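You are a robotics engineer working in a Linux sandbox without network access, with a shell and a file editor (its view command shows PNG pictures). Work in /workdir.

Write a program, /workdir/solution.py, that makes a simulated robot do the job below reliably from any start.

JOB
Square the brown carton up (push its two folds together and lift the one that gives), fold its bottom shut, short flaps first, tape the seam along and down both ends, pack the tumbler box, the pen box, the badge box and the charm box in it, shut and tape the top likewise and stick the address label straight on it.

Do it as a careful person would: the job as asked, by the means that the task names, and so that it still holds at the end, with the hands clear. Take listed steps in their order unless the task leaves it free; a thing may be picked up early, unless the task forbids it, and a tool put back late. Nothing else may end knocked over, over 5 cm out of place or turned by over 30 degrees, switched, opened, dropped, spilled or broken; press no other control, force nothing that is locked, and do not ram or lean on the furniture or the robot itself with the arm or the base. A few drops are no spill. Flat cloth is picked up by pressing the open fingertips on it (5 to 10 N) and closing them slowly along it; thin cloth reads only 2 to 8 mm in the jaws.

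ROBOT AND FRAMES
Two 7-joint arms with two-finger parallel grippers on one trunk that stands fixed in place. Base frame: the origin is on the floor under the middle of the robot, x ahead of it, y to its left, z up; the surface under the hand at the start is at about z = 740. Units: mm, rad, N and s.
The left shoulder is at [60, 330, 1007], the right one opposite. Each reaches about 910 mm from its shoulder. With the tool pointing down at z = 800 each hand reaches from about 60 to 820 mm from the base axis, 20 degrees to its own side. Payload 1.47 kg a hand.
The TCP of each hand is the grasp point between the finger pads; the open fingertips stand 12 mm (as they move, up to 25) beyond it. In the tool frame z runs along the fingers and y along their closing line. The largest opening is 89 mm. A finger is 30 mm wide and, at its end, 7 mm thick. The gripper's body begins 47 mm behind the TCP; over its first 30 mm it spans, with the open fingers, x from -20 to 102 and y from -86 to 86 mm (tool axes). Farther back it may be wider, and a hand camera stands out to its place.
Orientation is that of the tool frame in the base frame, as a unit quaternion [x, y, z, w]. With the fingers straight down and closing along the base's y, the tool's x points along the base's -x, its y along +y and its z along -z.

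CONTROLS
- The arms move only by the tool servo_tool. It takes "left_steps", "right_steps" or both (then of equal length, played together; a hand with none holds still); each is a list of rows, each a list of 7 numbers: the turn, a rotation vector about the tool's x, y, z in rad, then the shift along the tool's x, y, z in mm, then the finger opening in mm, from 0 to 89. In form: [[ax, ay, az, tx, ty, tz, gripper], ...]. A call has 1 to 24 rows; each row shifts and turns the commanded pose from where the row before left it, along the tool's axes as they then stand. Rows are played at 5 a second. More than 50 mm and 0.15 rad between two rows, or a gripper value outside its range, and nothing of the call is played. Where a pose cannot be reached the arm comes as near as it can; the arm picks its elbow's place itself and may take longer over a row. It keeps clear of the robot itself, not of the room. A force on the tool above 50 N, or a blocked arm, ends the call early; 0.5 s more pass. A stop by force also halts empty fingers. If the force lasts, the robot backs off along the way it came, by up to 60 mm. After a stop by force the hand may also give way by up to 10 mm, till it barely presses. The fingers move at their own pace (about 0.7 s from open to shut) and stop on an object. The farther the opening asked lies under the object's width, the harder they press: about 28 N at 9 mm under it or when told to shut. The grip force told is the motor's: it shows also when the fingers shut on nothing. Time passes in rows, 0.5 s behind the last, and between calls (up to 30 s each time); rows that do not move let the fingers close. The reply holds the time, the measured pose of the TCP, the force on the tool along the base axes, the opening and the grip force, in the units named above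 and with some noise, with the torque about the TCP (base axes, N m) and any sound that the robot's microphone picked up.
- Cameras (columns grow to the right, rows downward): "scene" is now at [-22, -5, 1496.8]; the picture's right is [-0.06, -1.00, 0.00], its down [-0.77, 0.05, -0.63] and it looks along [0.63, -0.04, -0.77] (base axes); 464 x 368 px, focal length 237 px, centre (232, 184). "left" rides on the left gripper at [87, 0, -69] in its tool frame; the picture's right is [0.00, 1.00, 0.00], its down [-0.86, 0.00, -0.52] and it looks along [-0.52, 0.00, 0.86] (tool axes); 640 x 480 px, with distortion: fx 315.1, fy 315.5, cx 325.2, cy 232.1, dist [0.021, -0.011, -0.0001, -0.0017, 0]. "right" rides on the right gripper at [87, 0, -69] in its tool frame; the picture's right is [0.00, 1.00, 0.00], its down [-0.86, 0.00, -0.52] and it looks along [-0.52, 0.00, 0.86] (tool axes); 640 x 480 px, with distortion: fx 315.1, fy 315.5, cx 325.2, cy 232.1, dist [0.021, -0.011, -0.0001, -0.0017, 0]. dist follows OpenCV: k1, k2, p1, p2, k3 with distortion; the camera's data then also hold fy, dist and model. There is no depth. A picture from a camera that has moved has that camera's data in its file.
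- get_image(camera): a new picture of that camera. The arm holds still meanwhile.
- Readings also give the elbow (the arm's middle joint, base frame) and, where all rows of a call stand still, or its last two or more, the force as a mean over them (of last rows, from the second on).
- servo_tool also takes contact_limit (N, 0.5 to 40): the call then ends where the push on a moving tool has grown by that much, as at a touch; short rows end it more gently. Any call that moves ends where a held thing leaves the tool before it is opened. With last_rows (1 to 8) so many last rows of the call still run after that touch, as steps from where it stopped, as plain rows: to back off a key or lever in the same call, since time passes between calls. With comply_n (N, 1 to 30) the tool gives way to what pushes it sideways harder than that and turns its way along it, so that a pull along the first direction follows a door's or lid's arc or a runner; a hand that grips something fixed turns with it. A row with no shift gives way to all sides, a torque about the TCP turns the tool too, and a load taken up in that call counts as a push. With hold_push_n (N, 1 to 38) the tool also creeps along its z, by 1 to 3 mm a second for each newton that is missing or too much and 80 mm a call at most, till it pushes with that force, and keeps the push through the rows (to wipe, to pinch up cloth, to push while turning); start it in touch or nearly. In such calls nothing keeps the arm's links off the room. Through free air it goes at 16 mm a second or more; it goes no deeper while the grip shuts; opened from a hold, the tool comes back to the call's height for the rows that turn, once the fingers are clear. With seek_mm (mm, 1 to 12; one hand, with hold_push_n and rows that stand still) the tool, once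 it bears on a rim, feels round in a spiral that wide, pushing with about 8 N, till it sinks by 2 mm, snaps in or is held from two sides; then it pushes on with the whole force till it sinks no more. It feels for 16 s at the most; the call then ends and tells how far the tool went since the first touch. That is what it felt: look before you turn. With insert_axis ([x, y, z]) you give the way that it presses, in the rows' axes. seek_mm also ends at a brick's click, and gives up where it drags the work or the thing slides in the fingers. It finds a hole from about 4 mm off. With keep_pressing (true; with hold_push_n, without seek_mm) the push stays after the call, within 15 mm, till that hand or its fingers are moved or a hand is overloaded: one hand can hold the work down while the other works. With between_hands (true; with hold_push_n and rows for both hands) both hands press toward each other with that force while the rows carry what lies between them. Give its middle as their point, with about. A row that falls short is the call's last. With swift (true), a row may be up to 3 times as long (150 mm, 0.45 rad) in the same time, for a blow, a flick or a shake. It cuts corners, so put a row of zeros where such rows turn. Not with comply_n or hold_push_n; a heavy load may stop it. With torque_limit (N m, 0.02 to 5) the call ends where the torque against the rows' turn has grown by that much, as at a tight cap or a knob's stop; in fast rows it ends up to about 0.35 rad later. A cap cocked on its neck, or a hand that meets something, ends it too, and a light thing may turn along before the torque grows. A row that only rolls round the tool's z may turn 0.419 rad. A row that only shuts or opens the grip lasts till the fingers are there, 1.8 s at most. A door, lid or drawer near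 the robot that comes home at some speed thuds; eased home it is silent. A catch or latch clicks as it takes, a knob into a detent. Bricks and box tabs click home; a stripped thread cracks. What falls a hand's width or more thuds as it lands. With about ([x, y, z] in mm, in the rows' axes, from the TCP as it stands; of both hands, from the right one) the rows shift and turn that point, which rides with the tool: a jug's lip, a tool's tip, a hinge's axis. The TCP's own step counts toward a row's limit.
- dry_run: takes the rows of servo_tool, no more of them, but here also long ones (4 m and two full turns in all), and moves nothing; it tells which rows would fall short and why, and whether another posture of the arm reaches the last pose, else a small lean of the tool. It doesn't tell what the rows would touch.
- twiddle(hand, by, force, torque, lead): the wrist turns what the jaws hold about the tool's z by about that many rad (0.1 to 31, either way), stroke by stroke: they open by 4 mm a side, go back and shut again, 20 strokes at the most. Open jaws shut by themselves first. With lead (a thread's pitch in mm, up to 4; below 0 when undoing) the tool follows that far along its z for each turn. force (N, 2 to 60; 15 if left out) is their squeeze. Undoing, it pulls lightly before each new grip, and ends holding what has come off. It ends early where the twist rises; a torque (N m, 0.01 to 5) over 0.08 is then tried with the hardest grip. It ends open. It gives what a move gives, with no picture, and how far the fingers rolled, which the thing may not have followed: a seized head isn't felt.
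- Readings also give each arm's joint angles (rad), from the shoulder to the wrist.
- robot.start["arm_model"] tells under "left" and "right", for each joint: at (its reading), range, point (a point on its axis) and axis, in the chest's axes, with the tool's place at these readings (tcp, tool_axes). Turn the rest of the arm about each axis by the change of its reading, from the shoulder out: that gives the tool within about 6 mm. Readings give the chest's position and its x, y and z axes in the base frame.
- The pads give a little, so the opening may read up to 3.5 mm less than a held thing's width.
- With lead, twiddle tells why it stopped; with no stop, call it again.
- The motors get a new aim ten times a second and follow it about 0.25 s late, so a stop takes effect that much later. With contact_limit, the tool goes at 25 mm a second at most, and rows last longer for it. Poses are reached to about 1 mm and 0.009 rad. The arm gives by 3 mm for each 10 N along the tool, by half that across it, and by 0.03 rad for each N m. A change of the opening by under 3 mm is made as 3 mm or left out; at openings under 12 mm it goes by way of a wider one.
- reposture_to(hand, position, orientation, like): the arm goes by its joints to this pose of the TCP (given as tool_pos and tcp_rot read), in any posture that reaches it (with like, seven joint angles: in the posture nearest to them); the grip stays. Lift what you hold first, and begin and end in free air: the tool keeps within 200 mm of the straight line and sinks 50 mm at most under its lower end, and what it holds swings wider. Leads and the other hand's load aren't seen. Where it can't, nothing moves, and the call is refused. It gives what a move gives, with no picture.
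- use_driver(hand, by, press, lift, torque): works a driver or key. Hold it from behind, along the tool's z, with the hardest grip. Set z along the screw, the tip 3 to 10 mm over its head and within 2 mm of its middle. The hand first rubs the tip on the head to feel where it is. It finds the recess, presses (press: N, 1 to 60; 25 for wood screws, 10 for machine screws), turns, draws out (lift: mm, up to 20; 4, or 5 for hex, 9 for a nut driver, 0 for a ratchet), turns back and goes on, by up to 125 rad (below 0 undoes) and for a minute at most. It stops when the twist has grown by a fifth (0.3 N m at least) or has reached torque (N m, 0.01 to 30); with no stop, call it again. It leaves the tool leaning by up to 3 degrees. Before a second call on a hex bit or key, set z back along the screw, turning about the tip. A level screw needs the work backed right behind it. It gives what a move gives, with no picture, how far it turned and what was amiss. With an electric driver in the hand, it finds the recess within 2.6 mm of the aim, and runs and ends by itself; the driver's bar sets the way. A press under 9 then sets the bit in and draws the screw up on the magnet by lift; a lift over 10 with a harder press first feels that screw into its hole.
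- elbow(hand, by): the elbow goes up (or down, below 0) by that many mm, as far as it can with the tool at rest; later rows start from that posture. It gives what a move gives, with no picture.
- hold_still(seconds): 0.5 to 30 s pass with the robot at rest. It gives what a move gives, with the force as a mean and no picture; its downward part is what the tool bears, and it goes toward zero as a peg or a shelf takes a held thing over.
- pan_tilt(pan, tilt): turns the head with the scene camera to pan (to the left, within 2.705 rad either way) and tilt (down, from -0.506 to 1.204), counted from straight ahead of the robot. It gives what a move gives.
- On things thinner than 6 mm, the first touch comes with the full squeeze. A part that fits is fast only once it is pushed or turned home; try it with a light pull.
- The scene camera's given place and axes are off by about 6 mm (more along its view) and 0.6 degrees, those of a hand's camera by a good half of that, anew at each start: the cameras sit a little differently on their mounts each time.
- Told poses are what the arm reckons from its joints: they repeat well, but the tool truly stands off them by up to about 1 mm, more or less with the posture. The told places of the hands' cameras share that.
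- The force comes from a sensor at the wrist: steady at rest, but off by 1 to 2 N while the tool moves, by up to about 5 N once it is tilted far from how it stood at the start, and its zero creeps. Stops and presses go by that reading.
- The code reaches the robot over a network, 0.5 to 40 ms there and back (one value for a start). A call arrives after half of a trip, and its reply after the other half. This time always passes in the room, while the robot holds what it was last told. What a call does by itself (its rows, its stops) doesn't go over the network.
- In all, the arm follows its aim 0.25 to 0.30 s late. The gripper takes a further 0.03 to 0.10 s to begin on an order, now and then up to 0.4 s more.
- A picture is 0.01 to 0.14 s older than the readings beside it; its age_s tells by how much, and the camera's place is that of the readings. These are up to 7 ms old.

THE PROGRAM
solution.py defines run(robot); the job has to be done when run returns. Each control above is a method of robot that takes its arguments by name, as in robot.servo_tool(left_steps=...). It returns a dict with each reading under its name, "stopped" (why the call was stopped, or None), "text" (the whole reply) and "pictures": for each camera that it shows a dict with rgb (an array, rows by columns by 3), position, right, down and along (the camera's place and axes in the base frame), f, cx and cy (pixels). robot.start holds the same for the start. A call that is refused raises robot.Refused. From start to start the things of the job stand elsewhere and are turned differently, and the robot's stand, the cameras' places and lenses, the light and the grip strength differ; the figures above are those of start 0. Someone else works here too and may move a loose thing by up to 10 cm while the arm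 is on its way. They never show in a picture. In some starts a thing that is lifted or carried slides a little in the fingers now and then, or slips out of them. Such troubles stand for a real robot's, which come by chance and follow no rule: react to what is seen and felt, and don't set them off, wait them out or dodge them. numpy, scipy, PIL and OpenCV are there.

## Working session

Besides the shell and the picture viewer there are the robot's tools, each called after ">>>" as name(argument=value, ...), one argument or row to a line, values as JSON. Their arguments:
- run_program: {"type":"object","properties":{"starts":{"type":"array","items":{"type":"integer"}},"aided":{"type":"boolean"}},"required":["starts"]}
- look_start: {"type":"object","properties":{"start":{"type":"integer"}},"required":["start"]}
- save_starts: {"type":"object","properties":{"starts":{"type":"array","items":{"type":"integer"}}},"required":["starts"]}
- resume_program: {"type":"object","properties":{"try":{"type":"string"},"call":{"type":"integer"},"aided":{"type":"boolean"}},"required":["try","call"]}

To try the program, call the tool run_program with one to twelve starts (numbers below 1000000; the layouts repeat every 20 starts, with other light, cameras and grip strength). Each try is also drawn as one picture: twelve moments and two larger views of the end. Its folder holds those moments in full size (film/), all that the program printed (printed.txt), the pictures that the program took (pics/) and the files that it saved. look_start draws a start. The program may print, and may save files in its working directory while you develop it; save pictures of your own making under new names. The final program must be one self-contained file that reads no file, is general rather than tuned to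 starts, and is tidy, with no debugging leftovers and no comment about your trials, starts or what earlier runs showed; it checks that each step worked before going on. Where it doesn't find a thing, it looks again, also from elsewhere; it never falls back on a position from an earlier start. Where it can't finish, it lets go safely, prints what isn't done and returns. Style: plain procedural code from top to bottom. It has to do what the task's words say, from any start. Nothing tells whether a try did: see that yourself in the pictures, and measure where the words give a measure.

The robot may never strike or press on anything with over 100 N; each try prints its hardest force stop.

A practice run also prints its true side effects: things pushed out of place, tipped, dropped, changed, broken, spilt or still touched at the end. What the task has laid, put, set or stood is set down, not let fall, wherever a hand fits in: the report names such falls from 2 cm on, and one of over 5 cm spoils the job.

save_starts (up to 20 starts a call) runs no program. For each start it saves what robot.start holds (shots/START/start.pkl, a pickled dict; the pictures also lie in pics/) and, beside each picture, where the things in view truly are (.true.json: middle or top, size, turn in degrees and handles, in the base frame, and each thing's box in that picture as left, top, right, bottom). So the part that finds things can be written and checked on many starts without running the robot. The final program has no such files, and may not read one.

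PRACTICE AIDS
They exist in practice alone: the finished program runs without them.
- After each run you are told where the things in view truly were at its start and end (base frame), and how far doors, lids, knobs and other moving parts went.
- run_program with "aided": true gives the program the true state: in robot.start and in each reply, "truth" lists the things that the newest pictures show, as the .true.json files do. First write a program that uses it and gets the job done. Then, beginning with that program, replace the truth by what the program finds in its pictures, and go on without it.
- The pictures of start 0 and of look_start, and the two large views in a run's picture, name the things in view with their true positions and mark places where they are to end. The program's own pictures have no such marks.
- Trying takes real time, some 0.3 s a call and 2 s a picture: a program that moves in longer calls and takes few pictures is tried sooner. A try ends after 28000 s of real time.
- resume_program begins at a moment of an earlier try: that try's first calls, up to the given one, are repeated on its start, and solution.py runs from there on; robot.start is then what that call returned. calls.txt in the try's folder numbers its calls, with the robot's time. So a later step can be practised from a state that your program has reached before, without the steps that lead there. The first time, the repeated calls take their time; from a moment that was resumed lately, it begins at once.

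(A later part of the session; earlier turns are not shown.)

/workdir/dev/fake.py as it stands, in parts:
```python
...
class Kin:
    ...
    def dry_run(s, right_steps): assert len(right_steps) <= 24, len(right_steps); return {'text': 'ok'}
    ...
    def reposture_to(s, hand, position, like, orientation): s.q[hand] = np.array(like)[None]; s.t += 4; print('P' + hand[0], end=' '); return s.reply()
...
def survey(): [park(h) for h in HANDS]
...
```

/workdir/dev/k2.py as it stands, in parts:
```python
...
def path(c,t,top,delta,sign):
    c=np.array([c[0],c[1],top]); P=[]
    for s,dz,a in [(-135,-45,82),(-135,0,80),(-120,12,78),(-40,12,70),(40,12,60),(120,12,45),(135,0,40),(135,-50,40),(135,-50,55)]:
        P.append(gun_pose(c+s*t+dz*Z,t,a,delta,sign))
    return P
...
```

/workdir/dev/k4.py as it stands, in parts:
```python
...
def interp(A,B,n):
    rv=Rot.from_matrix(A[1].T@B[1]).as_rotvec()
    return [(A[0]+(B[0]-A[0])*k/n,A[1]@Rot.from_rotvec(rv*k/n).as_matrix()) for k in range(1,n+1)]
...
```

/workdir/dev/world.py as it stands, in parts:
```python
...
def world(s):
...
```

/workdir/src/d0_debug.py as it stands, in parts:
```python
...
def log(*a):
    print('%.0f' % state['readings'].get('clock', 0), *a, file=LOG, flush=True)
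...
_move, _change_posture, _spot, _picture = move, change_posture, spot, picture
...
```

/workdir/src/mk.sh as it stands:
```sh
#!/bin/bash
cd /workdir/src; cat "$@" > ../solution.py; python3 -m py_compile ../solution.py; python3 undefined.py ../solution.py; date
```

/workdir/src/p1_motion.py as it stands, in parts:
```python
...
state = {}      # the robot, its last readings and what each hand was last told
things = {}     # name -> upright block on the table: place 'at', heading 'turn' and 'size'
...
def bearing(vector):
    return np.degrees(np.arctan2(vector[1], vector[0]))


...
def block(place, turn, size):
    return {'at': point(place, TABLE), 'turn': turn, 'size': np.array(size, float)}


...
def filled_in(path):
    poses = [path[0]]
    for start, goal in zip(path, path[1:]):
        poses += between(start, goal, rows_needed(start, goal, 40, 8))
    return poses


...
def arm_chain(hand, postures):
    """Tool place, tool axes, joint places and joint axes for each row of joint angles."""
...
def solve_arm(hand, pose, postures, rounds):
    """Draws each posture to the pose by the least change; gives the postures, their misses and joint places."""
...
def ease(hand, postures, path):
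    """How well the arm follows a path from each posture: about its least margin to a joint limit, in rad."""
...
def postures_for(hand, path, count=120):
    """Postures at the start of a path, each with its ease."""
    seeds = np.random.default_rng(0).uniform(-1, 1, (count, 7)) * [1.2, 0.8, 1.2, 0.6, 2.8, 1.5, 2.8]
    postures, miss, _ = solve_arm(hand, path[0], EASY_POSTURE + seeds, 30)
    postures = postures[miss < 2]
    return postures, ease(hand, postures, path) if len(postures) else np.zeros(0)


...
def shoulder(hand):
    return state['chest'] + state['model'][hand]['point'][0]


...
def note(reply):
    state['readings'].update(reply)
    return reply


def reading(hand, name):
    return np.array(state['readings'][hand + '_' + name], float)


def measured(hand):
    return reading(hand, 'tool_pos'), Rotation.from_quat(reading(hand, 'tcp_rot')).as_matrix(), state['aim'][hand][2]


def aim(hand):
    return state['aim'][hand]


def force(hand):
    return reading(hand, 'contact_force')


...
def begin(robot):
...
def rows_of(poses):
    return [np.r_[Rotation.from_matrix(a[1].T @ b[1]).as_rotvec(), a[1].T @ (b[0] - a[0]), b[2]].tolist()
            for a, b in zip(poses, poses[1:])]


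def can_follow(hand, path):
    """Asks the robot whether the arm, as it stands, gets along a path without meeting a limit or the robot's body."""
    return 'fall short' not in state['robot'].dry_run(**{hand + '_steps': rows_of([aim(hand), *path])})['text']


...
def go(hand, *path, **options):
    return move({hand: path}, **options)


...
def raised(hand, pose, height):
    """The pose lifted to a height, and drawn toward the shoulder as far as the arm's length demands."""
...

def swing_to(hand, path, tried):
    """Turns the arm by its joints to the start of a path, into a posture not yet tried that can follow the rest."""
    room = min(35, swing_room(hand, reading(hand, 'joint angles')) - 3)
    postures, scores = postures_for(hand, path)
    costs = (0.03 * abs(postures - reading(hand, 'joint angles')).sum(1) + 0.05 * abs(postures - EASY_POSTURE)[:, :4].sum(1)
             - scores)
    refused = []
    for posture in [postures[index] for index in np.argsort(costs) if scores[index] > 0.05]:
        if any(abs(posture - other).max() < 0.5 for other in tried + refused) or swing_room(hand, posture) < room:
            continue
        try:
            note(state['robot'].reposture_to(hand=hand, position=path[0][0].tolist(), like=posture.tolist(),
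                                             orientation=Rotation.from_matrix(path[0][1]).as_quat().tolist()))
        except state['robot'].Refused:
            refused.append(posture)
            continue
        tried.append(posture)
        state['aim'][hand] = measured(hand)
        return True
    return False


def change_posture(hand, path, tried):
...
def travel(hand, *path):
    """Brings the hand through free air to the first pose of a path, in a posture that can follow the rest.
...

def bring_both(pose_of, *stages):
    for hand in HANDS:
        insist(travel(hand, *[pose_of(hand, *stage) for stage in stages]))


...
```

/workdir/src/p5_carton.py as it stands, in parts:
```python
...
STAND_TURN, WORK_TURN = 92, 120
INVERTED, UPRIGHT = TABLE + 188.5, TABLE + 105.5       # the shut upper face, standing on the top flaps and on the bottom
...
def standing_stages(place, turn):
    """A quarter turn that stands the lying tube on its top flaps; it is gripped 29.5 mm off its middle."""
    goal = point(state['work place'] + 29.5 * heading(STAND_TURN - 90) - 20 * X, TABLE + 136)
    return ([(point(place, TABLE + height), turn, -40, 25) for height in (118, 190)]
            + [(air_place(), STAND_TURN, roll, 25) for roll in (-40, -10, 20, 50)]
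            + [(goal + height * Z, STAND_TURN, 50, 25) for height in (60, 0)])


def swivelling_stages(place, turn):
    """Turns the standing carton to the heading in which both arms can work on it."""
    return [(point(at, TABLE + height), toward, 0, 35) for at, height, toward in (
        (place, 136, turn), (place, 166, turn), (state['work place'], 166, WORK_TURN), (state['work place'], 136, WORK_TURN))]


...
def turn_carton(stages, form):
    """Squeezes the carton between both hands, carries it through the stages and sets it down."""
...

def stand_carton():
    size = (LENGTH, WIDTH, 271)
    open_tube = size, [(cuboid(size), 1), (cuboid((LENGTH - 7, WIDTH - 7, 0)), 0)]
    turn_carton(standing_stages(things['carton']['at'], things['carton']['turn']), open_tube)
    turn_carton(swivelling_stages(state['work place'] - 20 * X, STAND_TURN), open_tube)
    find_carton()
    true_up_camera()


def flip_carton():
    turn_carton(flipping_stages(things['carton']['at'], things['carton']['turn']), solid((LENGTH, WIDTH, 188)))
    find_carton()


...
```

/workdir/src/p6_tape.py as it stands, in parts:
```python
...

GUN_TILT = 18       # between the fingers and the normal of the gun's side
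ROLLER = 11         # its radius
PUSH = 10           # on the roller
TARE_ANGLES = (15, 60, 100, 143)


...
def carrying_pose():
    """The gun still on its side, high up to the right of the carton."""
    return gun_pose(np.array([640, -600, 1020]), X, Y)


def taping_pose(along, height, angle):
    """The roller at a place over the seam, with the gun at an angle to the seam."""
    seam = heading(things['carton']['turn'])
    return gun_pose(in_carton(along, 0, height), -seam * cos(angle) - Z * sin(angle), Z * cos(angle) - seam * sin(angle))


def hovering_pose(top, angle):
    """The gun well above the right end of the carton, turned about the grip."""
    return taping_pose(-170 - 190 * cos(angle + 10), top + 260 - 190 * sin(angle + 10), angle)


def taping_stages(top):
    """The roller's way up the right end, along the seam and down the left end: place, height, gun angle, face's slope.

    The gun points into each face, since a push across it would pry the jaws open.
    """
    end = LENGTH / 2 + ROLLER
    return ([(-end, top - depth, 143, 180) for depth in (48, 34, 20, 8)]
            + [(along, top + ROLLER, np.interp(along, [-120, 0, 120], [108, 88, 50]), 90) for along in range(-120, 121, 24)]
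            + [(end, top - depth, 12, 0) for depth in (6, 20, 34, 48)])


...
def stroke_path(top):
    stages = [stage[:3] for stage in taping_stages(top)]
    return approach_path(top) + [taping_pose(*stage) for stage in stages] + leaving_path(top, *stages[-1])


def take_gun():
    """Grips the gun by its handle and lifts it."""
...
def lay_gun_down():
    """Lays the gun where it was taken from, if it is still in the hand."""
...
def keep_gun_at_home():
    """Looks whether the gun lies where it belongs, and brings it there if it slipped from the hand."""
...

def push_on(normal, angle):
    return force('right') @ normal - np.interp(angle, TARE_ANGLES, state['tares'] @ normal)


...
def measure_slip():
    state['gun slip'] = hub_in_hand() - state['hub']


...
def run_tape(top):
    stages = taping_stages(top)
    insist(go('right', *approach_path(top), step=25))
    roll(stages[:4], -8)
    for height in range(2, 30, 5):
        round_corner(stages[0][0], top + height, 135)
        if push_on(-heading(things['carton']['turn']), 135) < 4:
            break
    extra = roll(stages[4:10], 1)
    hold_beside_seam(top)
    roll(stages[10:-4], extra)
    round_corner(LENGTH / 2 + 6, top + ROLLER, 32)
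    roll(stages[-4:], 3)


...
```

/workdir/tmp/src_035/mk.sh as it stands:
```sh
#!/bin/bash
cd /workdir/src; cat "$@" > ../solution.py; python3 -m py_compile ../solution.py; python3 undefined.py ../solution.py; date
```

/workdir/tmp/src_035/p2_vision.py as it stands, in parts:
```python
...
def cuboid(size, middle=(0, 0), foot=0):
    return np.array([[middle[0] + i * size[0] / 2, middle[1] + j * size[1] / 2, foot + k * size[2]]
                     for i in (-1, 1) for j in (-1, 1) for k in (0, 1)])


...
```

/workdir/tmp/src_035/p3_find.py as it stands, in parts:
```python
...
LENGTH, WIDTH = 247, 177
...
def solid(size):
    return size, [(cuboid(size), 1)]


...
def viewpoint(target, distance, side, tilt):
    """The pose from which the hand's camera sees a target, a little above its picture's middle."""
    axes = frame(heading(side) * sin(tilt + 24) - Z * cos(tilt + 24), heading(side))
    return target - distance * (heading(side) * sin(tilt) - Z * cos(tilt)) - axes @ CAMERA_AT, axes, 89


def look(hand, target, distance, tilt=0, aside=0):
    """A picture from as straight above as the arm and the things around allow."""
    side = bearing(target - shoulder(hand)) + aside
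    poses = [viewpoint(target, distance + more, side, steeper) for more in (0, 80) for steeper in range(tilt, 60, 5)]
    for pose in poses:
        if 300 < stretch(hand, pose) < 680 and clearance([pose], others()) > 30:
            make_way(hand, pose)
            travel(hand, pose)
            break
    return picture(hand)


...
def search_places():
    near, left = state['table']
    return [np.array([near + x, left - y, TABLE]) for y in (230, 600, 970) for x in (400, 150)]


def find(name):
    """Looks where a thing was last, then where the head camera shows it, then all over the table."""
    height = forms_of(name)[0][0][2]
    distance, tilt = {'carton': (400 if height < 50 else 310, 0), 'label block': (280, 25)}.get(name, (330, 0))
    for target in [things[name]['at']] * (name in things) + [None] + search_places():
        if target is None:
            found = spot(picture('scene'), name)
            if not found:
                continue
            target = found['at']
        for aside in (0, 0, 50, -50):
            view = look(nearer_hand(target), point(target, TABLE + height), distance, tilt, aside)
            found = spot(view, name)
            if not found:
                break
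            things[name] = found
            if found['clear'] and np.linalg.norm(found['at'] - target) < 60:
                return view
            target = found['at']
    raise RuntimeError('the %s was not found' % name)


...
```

```bash
cd /workdir; cp -r src tmp/src_038; python3 - <<'E'
import re
def sub(f, a, b):
    s=open(f).read(); assert s.count(a)==1, (f,a,s.count(a)); open(f,'w').write(s.replace(a,b))
f='src/p1_motion.py'
sub(f,'''def can_follow(hand, path):
    """Asks the robot whether the arm, as it stands, gets along a path without meeting a limit or the robot's body."""
    return 'fall short' not in state['robot'].dry_run(**{hand + '_steps': rows_of([aim(hand), *path])})['text']
''','''def can_follow(paths):
    """Asks the robot whether the arms, as they stand, get along their paths without meeting a limit or each other."""
    rows = {hand + '_steps': rows_of([aim(hand), *path]) for hand, path in paths.items()}
    return 'fall short' not in state['robot'].dry_run(**rows)['text']
''')
sub(f,'''def swing_to(hand, path, tried):''','''def swing(hand, posture, halvings=2):
    """Turns the joints evenly to a posture, in halves where the robot refuses the whole swing."""
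    place, axes, _, _ = arm_chain(hand, posture[None])
    try:
        note(state['robot'].reposture_to(hand=hand, position=place[0].tolist(), like=posture.tolist(),
                                         orientation=Rotation.from_matrix(axes[0]).as_quat().tolist()))
    except state['robot'].Refused:
        halfway = (reading(hand, 'joint angles') + posture) / 2
        return halvings > 0 and swing(hand, halfway, halvings - 1) and swing(hand, posture, halvings - 1)
    state['aim'][hand] = measured(hand)
    return True


def swing_to(hand, path, tried):''')
sub(f,'''        try:
            note(state['robot'].reposture_to(hand=hand, position=path[0][0].tolist(), like=posture.tolist(),
                                             orientation=Rotation.from_matrix(path[0][1]).as_quat().tolist()))
        except state['robot'].Refused:
            refused.append(posture)
            continue
        tried.append(posture)
        state['aim'][hand] = measured(hand)
        return True
    return False
''','''        if swing(hand, posture):
            tried.append(posture)
            return True
        refused.append(posture)
        if len(refused) > 3:
            break
    return False
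''')
sub(f,'''def bring_both(''','''def raise_elbow(hand):
    note(state['robot'].elbow(hand=hand, by=300))


def bring_both(''')
f='src/p3_find.py'
sub(f,'''    for target in [things[name]['at']] * (name in things) + [None] + search_places():''','''    for target in ([things[name]['at']] if name in things else []) + [None] + search_places():''')
sub(f,'''    """A picture from as straight above as the arm and the things around allow."""
    side = bearing(target - shoulder(hand)) + aside
    poses = [viewpoint(target, distance + more, side, steeper) for more in (0, 80) for steeper in range(tilt, 60, 5)]
''','''    """A picture from as near to that tilt as the arm and the things around allow."""
    side = bearing(target - shoulder(hand)) + aside
    tilts = [*range(tilt, 60, 5), *range(tilt - 5, -30, -5)]
    poses = [viewpoint(target, distance + more, side, other) for more in (0, 80) for other in tilts]
''')
f='src/p5_carton.py'
sub(f,'''def stand_carton():
    size = (LENGTH, WIDTH, 271)
    open_tube = size, [(cuboid(size), 1), (cuboid((LENGTH - 7, WIDTH - 7, 0)), 0)]
    turn_carton(standing_stages(things['carton']['at'], things['carton']['turn']), open_tube)
    turn_carton(swivelling_stages(state['work place'] - 20 * X, STAND_TURN), open_tube)
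''','''def open_form(height, filling):
    """The carton with its upper flaps standing; what shows inside it, up to the height filling, does not count."""
    size = (LENGTH, WIDTH, height)
    return size, [(cuboid(size), 1), (cuboid((LENGTH - 7, WIDTH - 7, filling)), 0)]


def stand_carton():
    turn_carton(standing_stages(things['carton']['at'], things['carton']['turn']), open_form(271, 0))
    turn_carton(swivelling_stages(state['work place'] - 20 * X, STAND_TURN), open_form(271, 0))
''')
sub(f,"solid((LENGTH, WIDTH, 188)))","open_form(188, 60))")
f='src/p6_tape.py'
sub(f,"GUN_TILT = 18 ","GUN_TILT = 8  ")
sub(f,"TARE_ANGLES = (15, 60, 100, 143)\n","")
sub(f,"for along in range(-120, 121, 24)]","for along in range(-118, 113, 23)]")
sub(f,'''def push_on(normal, angle):
    return force('right') @ normal - np.interp(angle, TARE_ANGLES, state['tares'] @ normal)
''','''def push_on(normal):
    return (force('right') - state['tare']) @ normal
''')
sub(f,"push_on(normal, angle)\n","push_on(normal)\n")
sub(f,"['turn']), 135) < 4","['turn'])) < 4")
E
cd dev; cat > h4.py <<'E'
exec(open('world.py').read())
np.set_printoptions(precision=2)
def trace(q, path):
    Q=[];J=[];M=[]
    for pose in filled_in(path):
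        q, miss, j = solve_arm('right', pose, q, 3); Q.append(q); J.append(j); M.append(miss)
    return np.array(Q),np.array(J),np.array(M)
world(3); things.pop('gun')
for wp in ((470,-230),(530,-190)):
  for top in (INVERTED,UPRIGHT):
    things['carton']=block(wp,120,(247,177,top-740))
    for t in (8,16,24,32):
        state['gun slip']=4,t-GUN_TILT; p=stroke_path(top)
        q,sc=postures_for('right',p,300)
        Q,J,M=trace(q,p); out=''
        for sign in (-1,1):
            k=(q[:,5]*sign>0)&(abs(q[:,0]-0.3)<1.8)
            if k.any():
                i=np.argmax(np.where(k,sc,-9)); out+=' | %.2f n%2d %s j6 %.2f..%.2f el %s'%(sc[i],(sc[k]>0.12).sum(),q[i],Q[:,i,5].min(),Q[:,i,5].max(),J[-6,i,3].round())
        print(wp,top,t,out)
E
OMP_NUM_THREADS=1 python3 h4.py
```

```text
(470, -230) 928.5 8  | 0.34 n16 [ 1.3  -0.87 -1.45  1.93 -2.37 -0.55 -0.78] j6 -0.83..1.32 el [  51. -295. 1302.] | 0.28 n24 [-0.34 -0.36 -0.12  2.32  1.64  1.08  2.1 ] j6 -0.20..1.44 el [-211. -215.  964.]
(470, -230) 928.5 16  | 0.45 n12 [ 1.43 -0.69 -1.65  1.76 -2.32 -0.82 -0.73] j6 -1.07..0.42 el [-196. -238. 1127.] | 0.46 n57 [-0.01 -0.32 -0.44  2.22  1.42  1.1   2.2 ] j6 -0.49..1.60 el [-200. -185. 1018.]
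(470, -230) 928.5 24  | 0.19 n 8 [ 1.61 -0.71 -1.73  1.53 -2.52 -0.97 -0.53] j6 -1.38..-0.26 el [-181. -166.  946.] | 0.18 n32 [ 0.28 -0.29 -0.72  2.11  1.23  1.17  2.31] j6 0.02..1.78 el [-219. -250.  941.]
(470, -230) 928.5 32  | -3.04 n 0 [ 1.8  -0.82 -1.7   1.28 -2.81 -1.12 -0.28] j6 -1.63..-0.43 el [-166. -137.  994.] | 0.15 n 8 [-0.29 -0.13 -0.27  1.96  1.23  1.45  2.33] j6 0.37..1.65 el [-213. -240.  929.]
(470, -230) 845.5 8  | 0.18 n 5 [ 1.33 -1.09 -1.55  2.08 -2.44 -0.42 -0.97] j6 -0.81..1.37 el [  44. -197. 1273.] | 0.09 n 0 [-1.33 -0.37  0.73  2.45  1.87  1.41  1.93] j6 -0.20..1.41 el [-199. -223.  907.]
(470, -230) 845.5 16  | 0.27 n11 [ 1.43 -0.92 -1.66  1.92 -2.45 -0.65 -0.86] j6 -1.00..1.52 el [  93. -196. 1271.] | 0.27 n15 [-0.85 -0.21  0.29  2.34  1.61  1.3   1.97] j6 -0.41..1.30 el [-193. -180.  960.]
(470, -230) 845.5 24  | 0.34 n13 [ 1.63 -0.68 -1.95  1.77 -2.28 -0.94 -0.92] j6 -1.28..1.69 el [ 137. -190. 1258.] | 0.39 n34 [-0.32 -0.14 -0.22  2.23  1.41  1.29  2.06] j6 -0.62..1.52 el [-173. -145.  999.]
(470, -230) 845.5 32  | -2.08 n 0 [ 1.58  0.12 -2.2   2.1   1.35  1.5   2.11] j6 0.67..1.50 el [-186. -259.  854.] | 0.02 n 0 [-0.53 -0.07 -0.03  2.11  1.29  1.41  2.13] j6 0.10..1.51 el [-203. -255.  889.]
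(530, -190) 928.5 8  | 0.50 n14 [ 1.56 -0.68 -1.71  1.88 -1.94 -0.59 -1.1 ] j6 -0.87..1.19 el [  69. -252. 1294.] | 0.40 n 9 [ 1.33 -0.97 -1.11  2.27  0.76  0.07  2.46] j6 -1.23..0.34 el [  29. -109. 1204.]
(530, -190) 928.5 16  | 0.50 n20 [ 1.81 -0.52 -2.04  1.65 -2.02 -0.86 -0.88] j6 -1.12..1.27 el [  80. -243. 1291.] | 0.50 n24 [ 1.13 -0.61 -1.13  2.13  1.08  0.52  2.34] j6 -1.14..0.70 el [  12. -105. 1196.]
(530, -190) 928.5 24  | -2.30 n 0 [ 1.94 -0.68 -1.98  1.36 -2.43 -0.94 -0.53] j6 -1.39..-0.73 el [-107. -115.  886.] | 0.50 n31 [-0.22 -0.09 -0.16  1.98  1.41  1.18  2.29] j6 -0.83..1.43 el [-103. -101. 1105.]
(530, -190) 928.5 32  | -5.84 n 0 [ 2.1  -0.93 -1.67  1.03 -3.05 -1.1  -0.1 ] j6 -1.49..-0.37 el [-114.  -89. 1001.] | 0.18 n12 [-0.44 -0.01  0.03  1.85  1.3   1.33  2.37] j6 0.20..1.45 el [-178. -164.  938.]
(530, -190) 845.5 8  | 0.15 n 3 [ 1.57 -1.14 -1.56  1.94 -2.55 -0.3  -0.86] j6 -0.76..1.18 el [  15. -158. 1245.] | 0.04 n 0 [ 1.79  0.23 -2.18  2.31  1.96  1.19  1.9 ] j6 -0.12..1.19 el [-158. -163.  892.]
(530, -190) 845.5 16  | 0.43 n11 [ 1.77 -0.67 -2.03  1.86 -1.95 -0.76 -1.2 ] j6 -1.08..1.20 el [ -31. -146. 1222.] | 0.35 n19 [ 1.36 -0.99 -1.29  2.3   0.7   0.21  2.38] j6 -1.07..0.50 el [ -74.  -75. 1082.]
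(530, -190) 845.5 24  | -1.50 n 0 [-0.43  0.45 -0.09  1.68 -1.65 -1.3  -1.12] j6 -1.46..0.16 el [-180. -160.  960.] | 0.48 n19 [ 1.27 -0.56 -1.38  2.15  1.06  0.67  2.23] j6 -1.01..0.81 el [ -54.  -68. 1091.]
(530, -190) 845.5 32  | -4.37 n 0 [-0.39  0.56 -0.14  1.44 -1.77 -1.4  -0.96] j6 -1.57..0.50 el [-158. -135. 1060.] | 0.50 n60 [-0.31  0.04 -0.09  1.99  1.35  1.27  2.17] j6 -0.84..1.45 el [ -83.  -71. 1036.]
```

```bash
cd /workdir; cat > dev/r4.py <<'E'
def dry(hand, poses):
    return state['robot'].dry_run(**{hand + '_steps': rows_of([aim(hand), *poses])})['text'][:200].replace('\n', ' | ')
def joints(): return reading('right', 'joint angles').round(2).tolist(), reading('right', 'elbow').round().tolist()
def run(robot):
    begin(robot); survey()
    take_gun(); go('right', raised('right', aim('right'), 1000), carrying_pose(), step=30); measure_slip(); log(joints())
    carton = things['carton']; things['carton'] = block((500, -230), 120, (247, 177, 20))
    log('travel', travel('right', *stroke_path(INVERTED))); measure_slip(); log(joints())
    lay_gun_down(); keep_gun_at_home()
    for top in (INVERTED, UPRIGHT):
      for tilt in (8, 18, 28):
        for sign in (-1, 1):
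          try:
            state['gun slip'] = 3, tilt - GUN_TILT
            path = stroke_path(top)
            seeds = np.array([[-0.3, -0.2, 0, 2.1, -1.5, -1.2, -0.9] if sign < 0 else [-0.3, -0.2, 0, 2.1, 1.6, 1.2, 2.2]])
            q, miss, _ = solve_arm('right', path[0], seeds, 30)
            go('right', raised('right', aim('right'), 1150))
            log('CASE', top, tilt, sign, swing('right', q[0]), go('right', path[0]), joints())
            raise_elbow('right'); log('  up', joints(), dry('right', path[1:]))
            q = reading('right', 'joint angles')[None]; log('  ease %.2f' % ease('right', q, path)[0])
            for a, b in ((1, 4), (4, 8), (8, 11), (11, 13), (13, 15), (15, 18), (18, 22), (22, 24)):
                q = reading('right', 'joint angles')[None]
                for pose in filled_in([aim('right')] + path[a:b]): q = solve_arm('right', pose, q, 3)[0]
                r = _move({'right': path[a:b]}, step=20, twist=5); log('  ', b, *joints(), 'model', q[0].round(2).tolist(), r or '')
            _move({'right': [taping_pose(40, top + 110, 36), hovering_pose(top, 60)]})
          except (RuntimeError, robot.Refused) as e: log(e)
E
cd src; ./mk.sh p[1-8]_*.py d0_debug.py ../dev/r4.py
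```

```text
undefined TARE_ANGLES line 1507
undefined TARE_ANGLES line 1505
undefined Spy line 1740
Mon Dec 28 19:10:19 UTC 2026
```

>>> run_program(
  starts=[3],
  aided=true,
)

```text
start 3: the program ran to its end; ended at 450 s after 208 calls; force stops 0; side effects: none; picture: runs/039_start3/film.png
truly, at the start (base frame, mm): brown carton middle [521.0, -339.0, 742.0], turned -9.0 degrees; tumbler box middle [607.0, 193.0, 768.0], turned 175.0 degrees; brown carton inside top [514.0, -383.0, 828.0], turned -9.0 degrees; pen box middle [525.0, -36.0, 752.0], turned -20.0 degrees; badge box middle [538.0, 88.0, 755.0], turned 104.0 degrees; charm box middle [678.0, -153.0, 752.0], turned -145.0 degrees; address label middle [705.0, 17.0, 830.0], turned -108.0 degrees; brown carton left bottom flap middle [472.0, -423.0, 749.0], turned to 0.0 degrees (shut 90.0, open 0.0); brown carton left wall middle [486.0, -334.0, 749.0], turned to 2.0 degrees (shut 90.0, open 0.0); brown carton front bottom flap middle [506.0, -432.0, 742.0], turned to 0.0 degrees (shut 90.0, open 0.0); brown carton left top flap middle [500.0, -245.0, 749.0], turned to 0.0 degrees (shut 90.0, open 0.0); label block middle [705.0, 17.0, 785.0], turned -108.0 degrees; brown carton front top flap middle [536.0, -247.0, 742.0], turned to 0.0 degrees (shut 90.0, open 0.0); brown carton back bottom flap middle [674.0, -459.0, 752.0], turned to 0.0 degrees (shut 90.0, open 0.0); brown carton back wall middle [689.0, -366.0, 752.0], turned to 178.0 degrees (shut 90.0, open 0.0); brown carton back top flap middle [703.0, -273.0, 752.0], turned to 0.0 degrees (shut 90.0, open 0.0)
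truly, at the end (base frame, mm): brown carton middle [521.0, -339.0, 742.0], turned -9.0 degrees; tumbler box middle [607.0, 193.0, 768.0], turned 175.0 degrees; brown carton inside top [514.0, -383.0, 828.0], turned -9.0 degrees; pen box middle [525.0, -36.0, 752.0], turned -20.0 degrees; badge box middle [538.0, 88.0, 755.0], turned 104.0 degrees; charm box middle [678.0, -153.0, 752.0], turned -145.0 degrees; address label middle [705.0, 17.0, 830.0], turned -108.0 degrees; label block middle [705.0, 17.0, 785.0], turned -108.0 degrees; brown carton back wall middle [689.0, -366.0, 752.0], turned to 178.0 degrees (shut 90.0, open 0.0); brown carton left wall middle [486.0, -334.0, 749.0], turned to 2.0 degrees (shut 90.0, open 0.0); brown carton back bottom flap middle [674.0, -459.0, 752.0], turned to 0.0 degrees (shut 90.0, open 0.0); brown carton front bottom flap middle [506.0, -432.0, 742.0], turned to 0.0 degrees (shut 90.0, open 0.0); brown carton left bottom flap middle [472.0, -423.0, 749.0], turned to 0.0 degrees (shut 90.0, open 0.0); brown carton back top flap middle [703.0, -273.0, 752.0], turned to 0.0 degrees (shut 90.0, open 0.0); brown carton front top flap middle [536.0, -247.0, 742.0], turned to 0.0 degrees (shut 90.0, open 0.0); brown carton left top flap middle [500.0, -245.0, 749.0], turned to 0.0 degrees (shut 90.0, open 0.0)
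truly, parts that move: brown carton left bottom flap turns from 90 (shut) to 0 (open) degrees: 0 at the start, 0 to 0 on the way, 0 at the end; brown carton left wall turns from 90 (shut) to 0 (open) degrees: 2 at the start, 2 to 2 on the way, 2 at the end; brown carton front bottom flap turns from 90 (shut) to 0 (open) degrees: 0 at the start, 0 to 0 on the way, 0 at the end; brown carton left top flap turns from 90 (shut) to 0 (open) degrees: 0 at the start, 0 to 0 on the way, 0 at the end; brown carton front top flap turns from 90 (shut) to 0 (open) degrees: 0 at the start, 0 to 0 on the way, 0 at the end; brown carton back bottom flap turns from 90 (shut) to 0 (open) degrees: 0 at the start, 0 to 0 on the way, 0 at the end; brown carton back wall turns from 90 (shut) to 0 (open) degrees: 178 at the start, 178 to 178 on the way, 178 at the end; brown carton back top flap turns from 90 (shut) to 0 (open) degrees: 0 at the start, 0 to 0 on the way, 0 at the end
```

```bash
cd /workdir; awk '/== take_gun/{f=1} f' runs/039_start3/log.txt | grep -v "^[0-9]* run\|^[0-9]* [a-z_]*<.* r \[" | cut -c1-190 | sed 's/, / /g'
```

```text
28 == take_gun
30 SPOT v06 gun [ 678.  -654.1] -4.4 form 0 clear true [679.0 -649.0 769.0] -5.0
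32 SPOT v07 gun [ 677.7 -654.8] -4.4 form 0 clear true [679.0 -649.0 769.0] -5.0
38 HUB v08 [ 74.7 -12.7] true centre [47.4  2.9 16.8] handle [-46.5   3.   -1. ]
44 HUB v09 [96.  18.1] true centre [51.4 24.7 17.1] handle [-28.2 -25.4   0.1]
44 ([-0.51 -0.15 -0.06 2.08 0.07 1.1 -0.6] [65.0 -337.0 1305.0])
52 POSTURE right [-0.5 -0.2 -0.1  2.1  0.1  1.1 -0.6] [-0.5  0.1 -0.1  1.7  1.2  1.6  2.4] 
52 travel None
52 HUB v10 [96.3 18.2] true centre [51.3 24.7 17.1] handle [-27.3 -26.    0.6]
52 ([-0.51 0.09 -0.05 1.66 1.18 1.58 2.41] [128.0 -371.0 1294.0])
52 == lay_gun_down
59 POSTURE right [-0.5  0.1 -0.1  1.7  1.2  1.6  2.4] [-0.1  0.6 -0.8  1.2  0.5  1.3 -0.7] 
61 == lower right
68    -> lower 0.1
72 == keep_gun_at_home
74 SPOT v11 gun [ 683.3 -659.8] -3.6 form 0 clear true [684.0 -655.0 769.0] -5.0
81 CASE 928.5 8 -1 True None ([-0.4 0.2 -0.23 1.92 -1.44 -1.28 -1.19] [155.0 -383.0 1284.0])
82   up ([-0.4 0.2 -0.23 1.92 -1.44 -1.28 -1.19] [155.0 -383.0 1284.0]) every row is in reach
82   ease -0.30
86    4 [-0.59 0.94 -0.16 1.49 -1.35 -1.44 -1.48] [278.0 -485.0 1138.0] model [-0.56 0.95 -0.21 1.49 -1.32 -1.46 -1.47] 
88    8 [-0.42 0.34 -0.24 1.99 -1.37 -1.27 -1.99] [187.0 -400.0 1267.0] model [-0.41 0.33 -0.24 2.0 -1.37 -1.27 -2.0] 
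90    11 [-0.31 -0.01 -0.18 2.4 -1.26 -1.11 -2.31] [104.0 -354.0 1300.0] model [-0.31 -0.01 -0.19 2.4 -1.26 -1.11 -2.32] 
92    13 [-0.25 -0.22 -0.09 2.62 -1.12 -0.99 -2.52] [45.0 -331.0 1304.0] model [-0.24 -0.23 -0.1 2.62 -1.11 -0.99 -2.52] 
93    15 [-0.2 -0.5 0.17 2.85 -0.77 -0.85 -2.83] [-31.0 -302.0 1289.0] model [-0.19 -0.5 0.17 2.85 -0.76 -0.84 -2.84] 
96    18 [-0.47 -1.09 0.88 2.92 -0.55 -0.74 -2.6] [-139.0 -183.0 1172.0] model [-0.27 -0.91 0.88 2.95 -0.2 -0.66 -3.0] 
99    22 [-0.3 -1.76 1.64 2.84 -0.33 -0.43 -2.46] [-198.0 -194.0 948.0] model [-0.3 -1.75 1.64 2.84 -0.3 -0.42 -2.49] 
101    24 [-0.28 -1.42 1.15 2.73 -0.63 -0.3 -2.75] [-202.0 -205.0 1072.0] model [-0.27 -1.42 1.17 2.73 -0.58 -0.29 -2.78] 
112 CASE 928.5 8 1 True None ([-0.32 -0.26 -0.11 2.24 1.68 1.06 2.09] [33.0 -327.0 1303.0])
113   up ([-0.33 -0.26 -0.1 2.24 1.68 1.06 2.09] [33.0 -327.0 1303.0]) every row is in reach
113   ease 0.02
117    4 [-0.46 0.44 -0.2 1.99 1.8 1.38 1.66] [209.0 -415.0 1250.0] model [-0.44 0.44 -0.21 1.99 1.8 1.38 1.66] 
120    8 [-0.33 -0.14 -0.13 2.28 1.75 1.03 1.3] [69.0 -340.0 1304.0] model [-0.31 -0.13 -0.14 2.27 1.75 1.03 1.29] 
122    11 [-0.27 -0.45 0.04 2.52 1.89 0.82 1.12] [-17.0 -306.0 1293.0] model [-0.24 -0.45 0.02 2.51 1.88 0.81 1.12] 
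123    13 [-0.2 -0.64 0.19 2.63 2.03 0.65 1.03] [-70.0 -293.0 1272.0] model [-0.21 -0.64 0.19 2.63 2.03 0.66 1.03] 
125    15 [-0.16 -0.85 0.49 2.69 2.3 0.45 0.84] [-123.0 -276.0 1236.0] model [-0.16 -0.84 0.48 2.69 2.3 0.46 0.84] 
127    18 [-0.22 -1.12 1.04 2.62 2.64 0.2 0.72] [-177.0 -230.0 1157.0] model [-0.22 -1.11 1.04 2.62 2.67 0.21 0.68] 
131    22 [-0.26 -1.83 1.88 2.48 2.41 0.06 1.34] [-197.0 -210.0 917.0] model [-0.32 -1.7 1.77 2.41 2.96 -0.01 0.62] 
133    24 [-0.29 -1.88 1.52 2.55 1.87 0.33 1.62] [-194.0 -201.0 920.0] model [-0.3 -1.49 1.51 2.46 2.02 0.0 1.23] the right arm fell short
143 CASE 928.5 18 -1 True None ([-0.45 0.31 -0.18 1.66 -1.64 -1.36 -0.99] [180.0 -399.0 1271.0])
144   up ([-0.45 0.31 -0.18 1.66 -1.64 -1.36 -0.99] [180.0 -399.0 1271.0]) every row is in reach
144   ease 0.15
149    4 [-0.61 1.03 -0.17 1.18 -1.55 -1.46 -1.25] [284.0 -495.0 1112.0] model [-0.61 1.03 -0.17 1.2 -1.55 -1.46 -1.25] 
152    8 [-0.43 0.33 -0.23 1.82 -1.61 -1.2 -1.76] [184.0 -400.0 1268.0] model [-0.43 0.33 -0.24 1.83 -1.61 -1.21 -1.76] 
154    11 [-0.33 -0.05 -0.17 2.26 -1.54 -0.97 -2.03] [92.0 -350.0 1302.0] model [-0.32 -0.05 -0.18 2.25 -1.55 -0.98 -2.02] 
155    13 [-0.27 -0.29 -0.09 2.47 -1.45 -0.81 -2.15] [27.0 -326.0 1303.0] model [-0.27 -0.29 -0.09 2.47 -1.45 -0.81 -2.15] 
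158    15 [-0.22 -0.6 0.14 2.71 -1.2 -0.58 -2.38] [-59.0 -296.0 1278.0] model [-0.22 -0.6 0.13 2.71 -1.21 -0.58 -2.38] 
160    18 [-0.25 -1.02 0.71 2.81 -0.88 -0.35 -2.41] [-154.0 -241.0 1193.0] model [-0.23 -1.02 0.7 2.81 -0.88 -0.33 -2.43] 
163    22 [-0.28 -1.53 1.54 2.7 -0.79 -0.06 -2.2] [-207.0 -200.0 1020.0] model [-0.27 -1.53 1.53 2.7 -0.75 -0.07 -2.24] 
165    24 [-0.16 -1.21 1.17 2.59 -0.86 0.14 -2.6] [-196.0 -239.0 1130.0] model [-0.16 -1.19 1.16 2.58 -0.9 0.15 -2.57] 
177 CASE 928.5 18 1 True None ([-0.36 -0.18 -0.12 2.11 1.48 1.21 2.21] [55.0 -335.0 1305.0])
178   up ([-0.36 -0.18 -0.12 2.11 1.48 1.21 2.21] [55.0 -335.0 1305.0]) every row is in reach
178   ease 0.45
182    4 [-0.49 0.48 -0.18 1.86 1.59 1.4 1.78] [215.0 -423.0 1243.0] model [-0.47 0.48 -0.2 1.85 1.6 1.41 1.78] 
185    8 [-0.33 -0.13 -0.11 2.19 1.5 0.99 1.5] [70.0 -340.0 1304.0] model [-0.32 -0.13 -0.13 2.19 1.51 0.99 1.5] 
186    11 [-0.24 -0.46 0.04 2.45 1.6 0.72 1.39] [-19.0 -308.0 1293.0] model [-0.24 -0.45 0.04 2.45 1.6 0.72 1.39] 
188    13 [-0.17 -0.64 0.2 2.57 1.7 0.54 1.35] [-70.0 -297.0 1273.0] model [-0.17 -0.64 0.2 2.57 1.7 0.54 1.34] 
190    15 [-0.11 -0.82 0.52 2.64 1.9 0.29 1.25] [-119.0 -284.0 1241.0] model [-0.1 -0.81 0.51 2.64 1.91 0.28 1.24] 
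192    18 [-0.18 -0.99 1.1 2.56 2.16 -0.02 1.2] [-160.0 -242.0 1188.0] model [-0.18 -0.98 1.11 2.55 2.17 -0.03 1.18] 
196    22 [-0.23 -1.75 1.9 2.61 1.31 0.08 2.4] [-206.0 -216.0 938.0] model [-0.43 -1.48 1.9 2.33 2.31 -0.28 1.22] 
198    24 [-0.27 -1.67 1.44 2.55 1.09 0.24 2.2] [-207.0 -201.0 986.0] model [-0.28 -1.68 1.45 2.55 1.11 0.24 2.19] 
208 CASE 928.5 28 -1 True None ([-0.45 0.45 -0.18 1.36 -1.77 -1.5 -0.8] [213.0 -414.0 1248.0])
209   up ([-0.45 0.45 -0.18 1.36 -1.77 -1.5 -0.8] [213.0 -414.0 1248.0]) right hand would fall short: row 1 2 18 19 20 21 22 23 (row 1: joint 6 at its end (1 is at the should
209   ease -115.33
211    4 [-0.62 1.15 -0.2 0.42 -1.68 -1.62 -0.59] [289.0 -505.0 1081.0] model [-0.6 1.28 -0.25 0.61 -1.62 -1.59 -0.9] the right arm fell short
215    8 [-0.33 0.38 -0.34 1.62 -1.81 -1.24 -1.52] [199.0 -396.0 1262.0] model [-0.71 2.06 -0.21 -0.05 -1.82 -1.66 0.55] 
217    11 [-0.19 -0.04 -0.28 2.06 -1.87 -0.92 -1.67] [95.0 -351.0 1302.0] model [-0.18 -0.04 -0.29 2.05 -1.88 -0.93 -1.65] 
218    13 [-0.13 -0.28 -0.17 2.25 -1.9 -0.7 -1.67] [28.0 -335.0 1303.0] model [-0.12 -0.28 -0.17 2.24 -1.92 -0.71 -1.65] 
220    15 [-0.12 -0.56 0.12 2.4 -2.02 -0.44 -1.53] [-49.0 -311.0 1283.0] model [-0.14 -0.56 0.13 2.39 -2.05 -0.45 -1.49] 
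222    18 [-0.48 -1.04 0.8 2.38 -2.11 -0.46 -1.1] [-131.0 -188.0 1186.0] model [-0.48 -1.04 0.8 2.37 -2.13 -0.47 -1.09] 
224    22 [-0.52 -1.25 0.98 2.38 -2.12 -0.45 -1.03] [-151.0 -157.0 1126.0] model [-0.57 -1.94 1.32 2.17 -2.15 -0.66 -0.69] the right arm fell short
224    24 [-0.52 -1.25 0.98 2.38 -2.12 -0.45 -1.03] [-151.0 -157.0 1126.0] model [-0.69 -1.69 1.04 1.99 -2.31 -0.75 -0.85] the right arm fell short
234 CASE 928.5 28 1 True None ([-0.45 -0.08 -0.07 1.94 1.32 1.38 2.3] [85.0 -346.0 1303.0])
235   up ([-0.45 -0.08 -0.07 1.94 1.32 1.38 2.3] [85.0 -346.0 1303.0]) every row is in reach
235   ease 0.11
240    4 [-0.52 0.54 -0.17 1.7 1.41 1.45 1.9] [226.0 -434.0 1232.0] model [-0.54 0.54 -0.13 1.7 1.39 1.44 1.9] 
242    8 [-0.33 -0.1 -0.1 2.1 1.26 1.0 1.7] [78.0 -342.0 1304.0] model [-0.32 -0.11 -0.12 2.09 1.26 1.0 1.7] 
244    11 [-0.24 -0.44 0.06 2.38 1.28 0.71 1.67] [-13.0 -308.0 1295.0] model [-0.24 -0.44 0.06 2.38 1.28 0.71 1.67] 
245    13 [-0.19 -0.62 0.22 2.52 1.31 0.53 1.71] [-66.0 -294.0 1274.0] model [-0.19 -0.63 0.22 2.52 1.31 0.54 1.71] 
247    15 [-0.13 -0.82 0.53 2.64 1.3 0.29 1.84] [-118.0 -279.0 1240.0] model [-0.13 -0.83 0.53 2.64 1.31 0.29 1.83] 
250    18 [-0.25 -1.19 1.09 2.67 1.11 0.25 2.29] [-183.0 -219.0 1138.0] model [-0.24 -1.18 1.09 2.68 1.12 0.24 2.28] 
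253    22 [-0.23 -1.84 1.77 2.56 0.91 0.37 2.73] [-201.0 -217.0 920.0] model [-0.22 -1.83 1.78 2.56 0.91 0.37 2.73] 
255    24 [-0.27 -1.52 1.35 2.5 0.32 0.36 2.8] [-207.0 -202.0 1034.0] model [-0.32 -1.73 1.37 2.47 0.75 0.47 2.5] 
264 CASE 845.5 8 -1 True None ([1.45 -1.11 -1.58 1.97 -2.5 -0.41 -0.91] [80.0 -597.0 1138.0])
266   up ([2.26 -0.32 -2.82 2.1 -1.42 -1.2 -1.5] [161.0 -427.0 1270.0]) every row is in reach
266   ease -1.60
271    4 [2.06 -1.23 -2.59 1.41 -1.86 -1.03 -1.59] [222.0 -573.0 1062.0] model [2.28 -1.15 -2.91 1.43 -1.58 -1.23 -1.64] 
273    8 [1.79 -0.66 -2.31 2.12 -1.53 -0.87 -2.36] [142.0 -523.0 1218.0] model [1.74 -0.69 -2.25 2.12 -1.56 -0.83 -2.37] 
275    11 [1.7 -0.34 -2.13 2.55 -1.14 -0.99 -2.8] [120.0 -447.0 1274.0] model [1.69 -0.34 -2.12 2.55 -1.14 -0.99 -2.8] 
277    13 [1.69 -0.04 -1.98 2.75 -0.89 -1.16 -2.9] [112.0 -356.0 1299.0] model [1.71 -0.03 -2.0 2.75 -0.89 -1.16 -2.9] 
278    15 [1.96 0.46 -1.96 2.93 -0.55 -1.31 -2.85] [62.0 -208.0 1278.0] model [1.94 0.48 -1.94 2.92 -0.55 -1.31 -2.83] 
281    18 [2.46 1.18 -1.78 3.01 -0.15 -0.99 -2.59] [-115.0 -122.0 1129.0] model [2.51 1.03 -1.76 3.01 -0.02 -0.96 -2.78] 
284    22 [2.89 1.84 -1.14 2.77 0.09 -0.33 -2.52] [-196.0 -216.0 907.0] model [2.89 1.83 -1.14 2.77 0.13 -0.33 -2.56] 
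286    24 [2.85 1.58 -1.68 2.8 -0.32 -0.34 -2.7] [-206.0 -196.0 1008.0] model [2.86 1.54 -1.63 2.8 -0.13 -0.33 -2.87] 
297 CASE 845.5 8 1 True None ([-0.32 -0.17 -0.13 2.34 1.78 1.11 1.86] [60.0 -337.0 1305.0])
298   up ([-0.32 -0.17 -0.13 2.35 1.78 1.11 1.86] [60.0 -337.0 1305.0]) every row is in reach
298   ease -1.97
302    4 [-0.52 0.63 -0.14 1.95 1.83 1.4 1.51] [243.0 -442.0 1214.0] model [-0.46 0.63 -0.2 1.95 1.85 1.43 1.51] 
305    8 [-0.37 0.0 -0.1 2.34 1.86 1.1 1.07] [108.0 -355.0 1300.0] model [-0.36 0.01 -0.12 2.34 1.86 1.11 1.07] 
307    11 [-0.27 -0.3 0.02 2.61 2.05 0.92 0.84] [24.0 -319.0 1302.0] model [-0.27 -0.3 0.02 2.6 2.05 0.92 0.85] 
308    13 [-0.19 -0.5 0.16 2.73 2.25 0.77 0.7] [-32.0 -304.0 1289.0] model [-0.19 -0.5 0.16 2.73 2.25 0.77 0.7] 
310    15 [-0.11 -0.7 0.46 2.81 2.65 0.58 0.41] [-91.0 -290.0 1260.0] model [-0.11 -0.71 0.46 2.81 2.65 0.58 0.42] 
312    18 [-0.29 -1.19 1.27 2.72 3.07 0.33 0.51] [-180.0 -206.0 1131.0] model [-0.24 -1.07 1.18 2.72 3.05 0.34 0.27] 
316    22 [-0.27 -1.93 2.07 2.34 2.65 -0.06 1.3] [-183.0 -214.0 881.0] model [-0.3 -1.88 1.98 2.31 3.05 -0.08 0.79] 
318    24 [-0.26 -1.79 1.74 2.51 2.06 0.11 1.55] [-201.0 -206.0 935.0] model [-0.31 -1.64 1.71 2.43 2.36 -0.02 1.14] 
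329 CASE 845.5 18 -1 True None ([-0.47 0.38 -0.16 1.87 -1.56 -1.35 -1.28] [196.0 -409.0 1260.0])
330   up ([-0.47 0.38 -0.16 1.87 -1.56 -1.35 -1.28] [196.0 -409.0 1260.0]) every row is in reach
330   ease -0.41
334    4 [-0.62 1.2 -0.15 1.15 -1.52 -1.45 -1.38] [293.0 -506.0 1063.0] model [-0.62 1.21 -0.14 1.14 -1.53 -1.45 -1.38] 
337    8 [-0.44 0.44 -0.22 1.98 -1.49 -1.21 -2.04] [210.0 -413.0 1251.0] model [-0.44 0.44 -0.22 1.97 -1.49 -1.21 -2.04] 
339    11 [-0.33 0.09 -0.17 2.44 -1.32 -1.04 -2.4] [131.0 -364.0 1294.0] model [-0.32 0.09 -0.18 2.43 -1.32 -1.04 -2.39] 
340    13 [-0.24 -0.13 -0.09 2.69 -1.12 -0.91 -2.62] [71.0 -338.0 1304.0] model [-0.24 -0.13 -0.09 2.69 -1.11 -0.91 -2.63] 
342    15 [-0.22 -0.42 0.3 2.95 -0.59 -0.79 -2.98] [-8.0 -299.0 1295.0] model [-0.15 -0.41 0.24 2.95 -0.56 -0.78 -3.03] 
346    18 [-0.59 -1.34 1.08 2.91 -0.78 -0.72 -2.14] [-146.0 -135.0 1098.0] model [-0.33 -0.91 1.21 2.99 0.08 -0.56 -3.0] 
348    22 [-0.29 -1.63 1.77 2.64 -0.78 -0.03 -1.96] [-205.0 -197.0 980.0] model [-0.29 -1.63 1.77 2.63 -0.76 -0.02 -1.98] 
351    24 [-0.22 -1.33 1.37 2.63 -0.91 0.08 -2.31] [-204.0 -218.0 1087.0] model [-0.23 -1.33 1.38 2.62 -0.92 0.08 -2.3] 
362 CASE 845.5 18 1 True None ([-0.38 -0.1 -0.11 2.22 1.56 1.22 2.0] [79.0 -344.0 1304.0])
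363   up ([-0.38 -0.1 -0.11 2.22 1.56 1.22 2.0] [79.0 -344.0 1304.0]) every row is in reach
363   ease -0.28
367    4 [-0.52 0.65 -0.15 1.82 1.63 1.4 1.63] [247.0 -445.0 1208.0] model [-0.5 0.65 -0.17 1.83 1.64 1.41 1.63] 
370    8 [-0.35 -0.01 -0.11 2.27 1.64 1.0 1.26] [104.0 -352.0 1301.0] model [-0.33 -0.01 -0.12 2.27 1.64 1.0 1.26] 
371    11 [-0.23 -0.34 0.03 2.54 1.82 0.75 1.08] [15.0 -318.0 1301.0] model [-0.23 -0.33 0.03 2.54 1.82 0.75 1.07] 
373    13 [-0.15 -0.52 0.19 2.66 2.02 0.56 0.96] [-39.0 -305.0 1287.0] model [-0.15 -0.52 0.19 2.66 2.03 0.57 0.95] 
374    15 [-0.13 -0.71 0.55 2.72 2.43 0.34 0.69] [-92.0 -283.0 1259.0] model [-0.13 -0.71 0.55 2.72 2.45 0.35 0.68] 
377    18 [-0.31 -1.12 1.3 2.61 2.74 0.11 0.8] [-170.0 -204.0 1148.0] model [-0.3 -1.04 1.23 2.58 2.95 0.09 0.5] 
381    22 [-0.16 -1.92 2.12 2.56 1.3 0.13 2.7] [-195.0 -243.0 880.0] model [-0.45 -1.72 1.95 2.17 2.94 -0.28 0.78] 
383    24 [-0.22 -1.75 1.7 2.59 1.18 0.18 2.37] [-209.0 -216.0 949.0] model [-0.23 -1.76 1.7 2.58 1.19 0.19 2.36] 
393 CASE 845.5 28 -1 True None ([-0.43 0.48 -0.2 1.6 -1.73 -1.45 -1.08] [221.0 -416.0 1242.0])
394   up ([-0.43 0.48 -0.2 1.6 -1.73 -1.45 -1.08] [221.0 -416.0 1242.0]) right hand would fall short: row 1 2 (row 1: the arm is stretched; short by 39.0 mm and 0.0 rad; another po
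394   ease -3.01
397    4 [-0.63 1.31 -0.2 0.46 -1.68 -1.59 -0.78] [293.0 -513.0 1034.0] model [-0.62 1.47 -0.27 0.51 -1.59 -1.56 -0.99] the right arm fell short
400    8 [-0.62 0.43 0.01 1.8 -1.81 -1.09 -1.76] [199.0 -429.0 1251.0] model [-0.8 2.06 -0.26 -0.05 -1.78 -1.66 0.82] 
402    11 [-0.56 0.04 0.07 2.28 -1.63 -0.89 -2.06] [117.0 -361.0 1298.0] model [-0.57 0.05 0.08 2.28 -1.63 -0.89 -2.06] 
403    13 [-0.49 -0.2 0.14 2.53 -1.47 -0.76 -2.22] [56.0 -320.0 1304.0] model [-0.49 -0.21 0.14 2.53 -1.47 -0.76 -2.21] 
405    15 [-0.39 -0.56 0.36 2.8 -1.12 -0.56 -2.44] [-37.0 -269.0 1282.0] model [-0.39 -0.56 0.35 2.79 -1.13 -0.56 -2.42] 
408    18 [-0.27 -1.0 0.92 2.84 -0.83 -0.21 -2.31] [-150.0 -229.0 1192.0] model [-0.26 -0.99 0.91 2.84 -0.81 -0.2 -2.33] 
411    22 [-0.32 -1.52 1.85 2.57 -0.23 0.21 -2.5] [-203.0 -190.0 1006.0] model [-0.37 -1.35 1.8 2.53 -0.72 0.3 -2.13] 
414    24 [-0.23 -1.31 1.48 2.55 -0.4 0.32 -2.74] [-202.0 -214.0 1087.0] model [-0.23 -1.34 1.48 2.56 -0.33 0.31 -2.79] 
425 CASE 845.5 28 1 True None ([-0.29 -0.02 -0.22 2.08 1.37 1.32 2.11] [99.0 -354.0 1301.0])
426   up ([-0.29 -0.02 -0.22 2.08 1.37 1.32 2.11] [99.0 -354.0 1301.0]) every row is in reach
426   ease 0.41
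430    4 [-0.53 0.69 -0.14 1.69 1.44 1.42 1.76] [252.0 -452.0 1199.0] model [-0.44 0.7 -0.26 1.69 1.49 1.48 1.75] 
432    8 [-0.34 -0.01 -0.1 2.19 1.4 0.96 1.47] [104.0 -351.0 1301.0] model [-0.32 -0.01 -0.11 2.19 1.4 0.95 1.47] 
434    11 [-0.22 -0.34 0.06 2.49 1.53 0.65 1.35] [14.0 -317.0 1301.0] model [-0.21 -0.34 0.05 2.49 1.53 0.65 1.36] 
436    13 [-0.12 -0.52 0.22 2.62 1.68 0.44 1.3] [-38.0 -307.0 1287.0] model [-0.12 -0.52 0.22 2.62 1.67 0.44 1.31] 
437    15 [-0.08 -0.66 0.6 2.66 2.06 0.15 1.09] [-81.0 -289.0 1266.0] model [-0.06 -0.65 0.58 2.66 2.04 0.14 1.11] 
440    18 [-0.32 -0.9 1.34 2.5 2.4 -0.14 1.07] [-133.0 -211.0 1199.0] model [-0.32 -0.89 1.34 2.49 2.41 -0.15 1.04] 
444    22 [-0.18 -1.93 1.98 2.5 0.96 0.39 2.92] [-193.0 -234.0 883.0] model [-0.66 -1.45 2.1 2.05 2.49 -0.56 1.11] 
446    24 [-0.25 -1.76 1.6 2.52 0.73 0.4 2.72] [-205.0 -207.0 952.0] model [-0.25 -1.82 1.59 2.51 0.83 0.45 2.65] 
```

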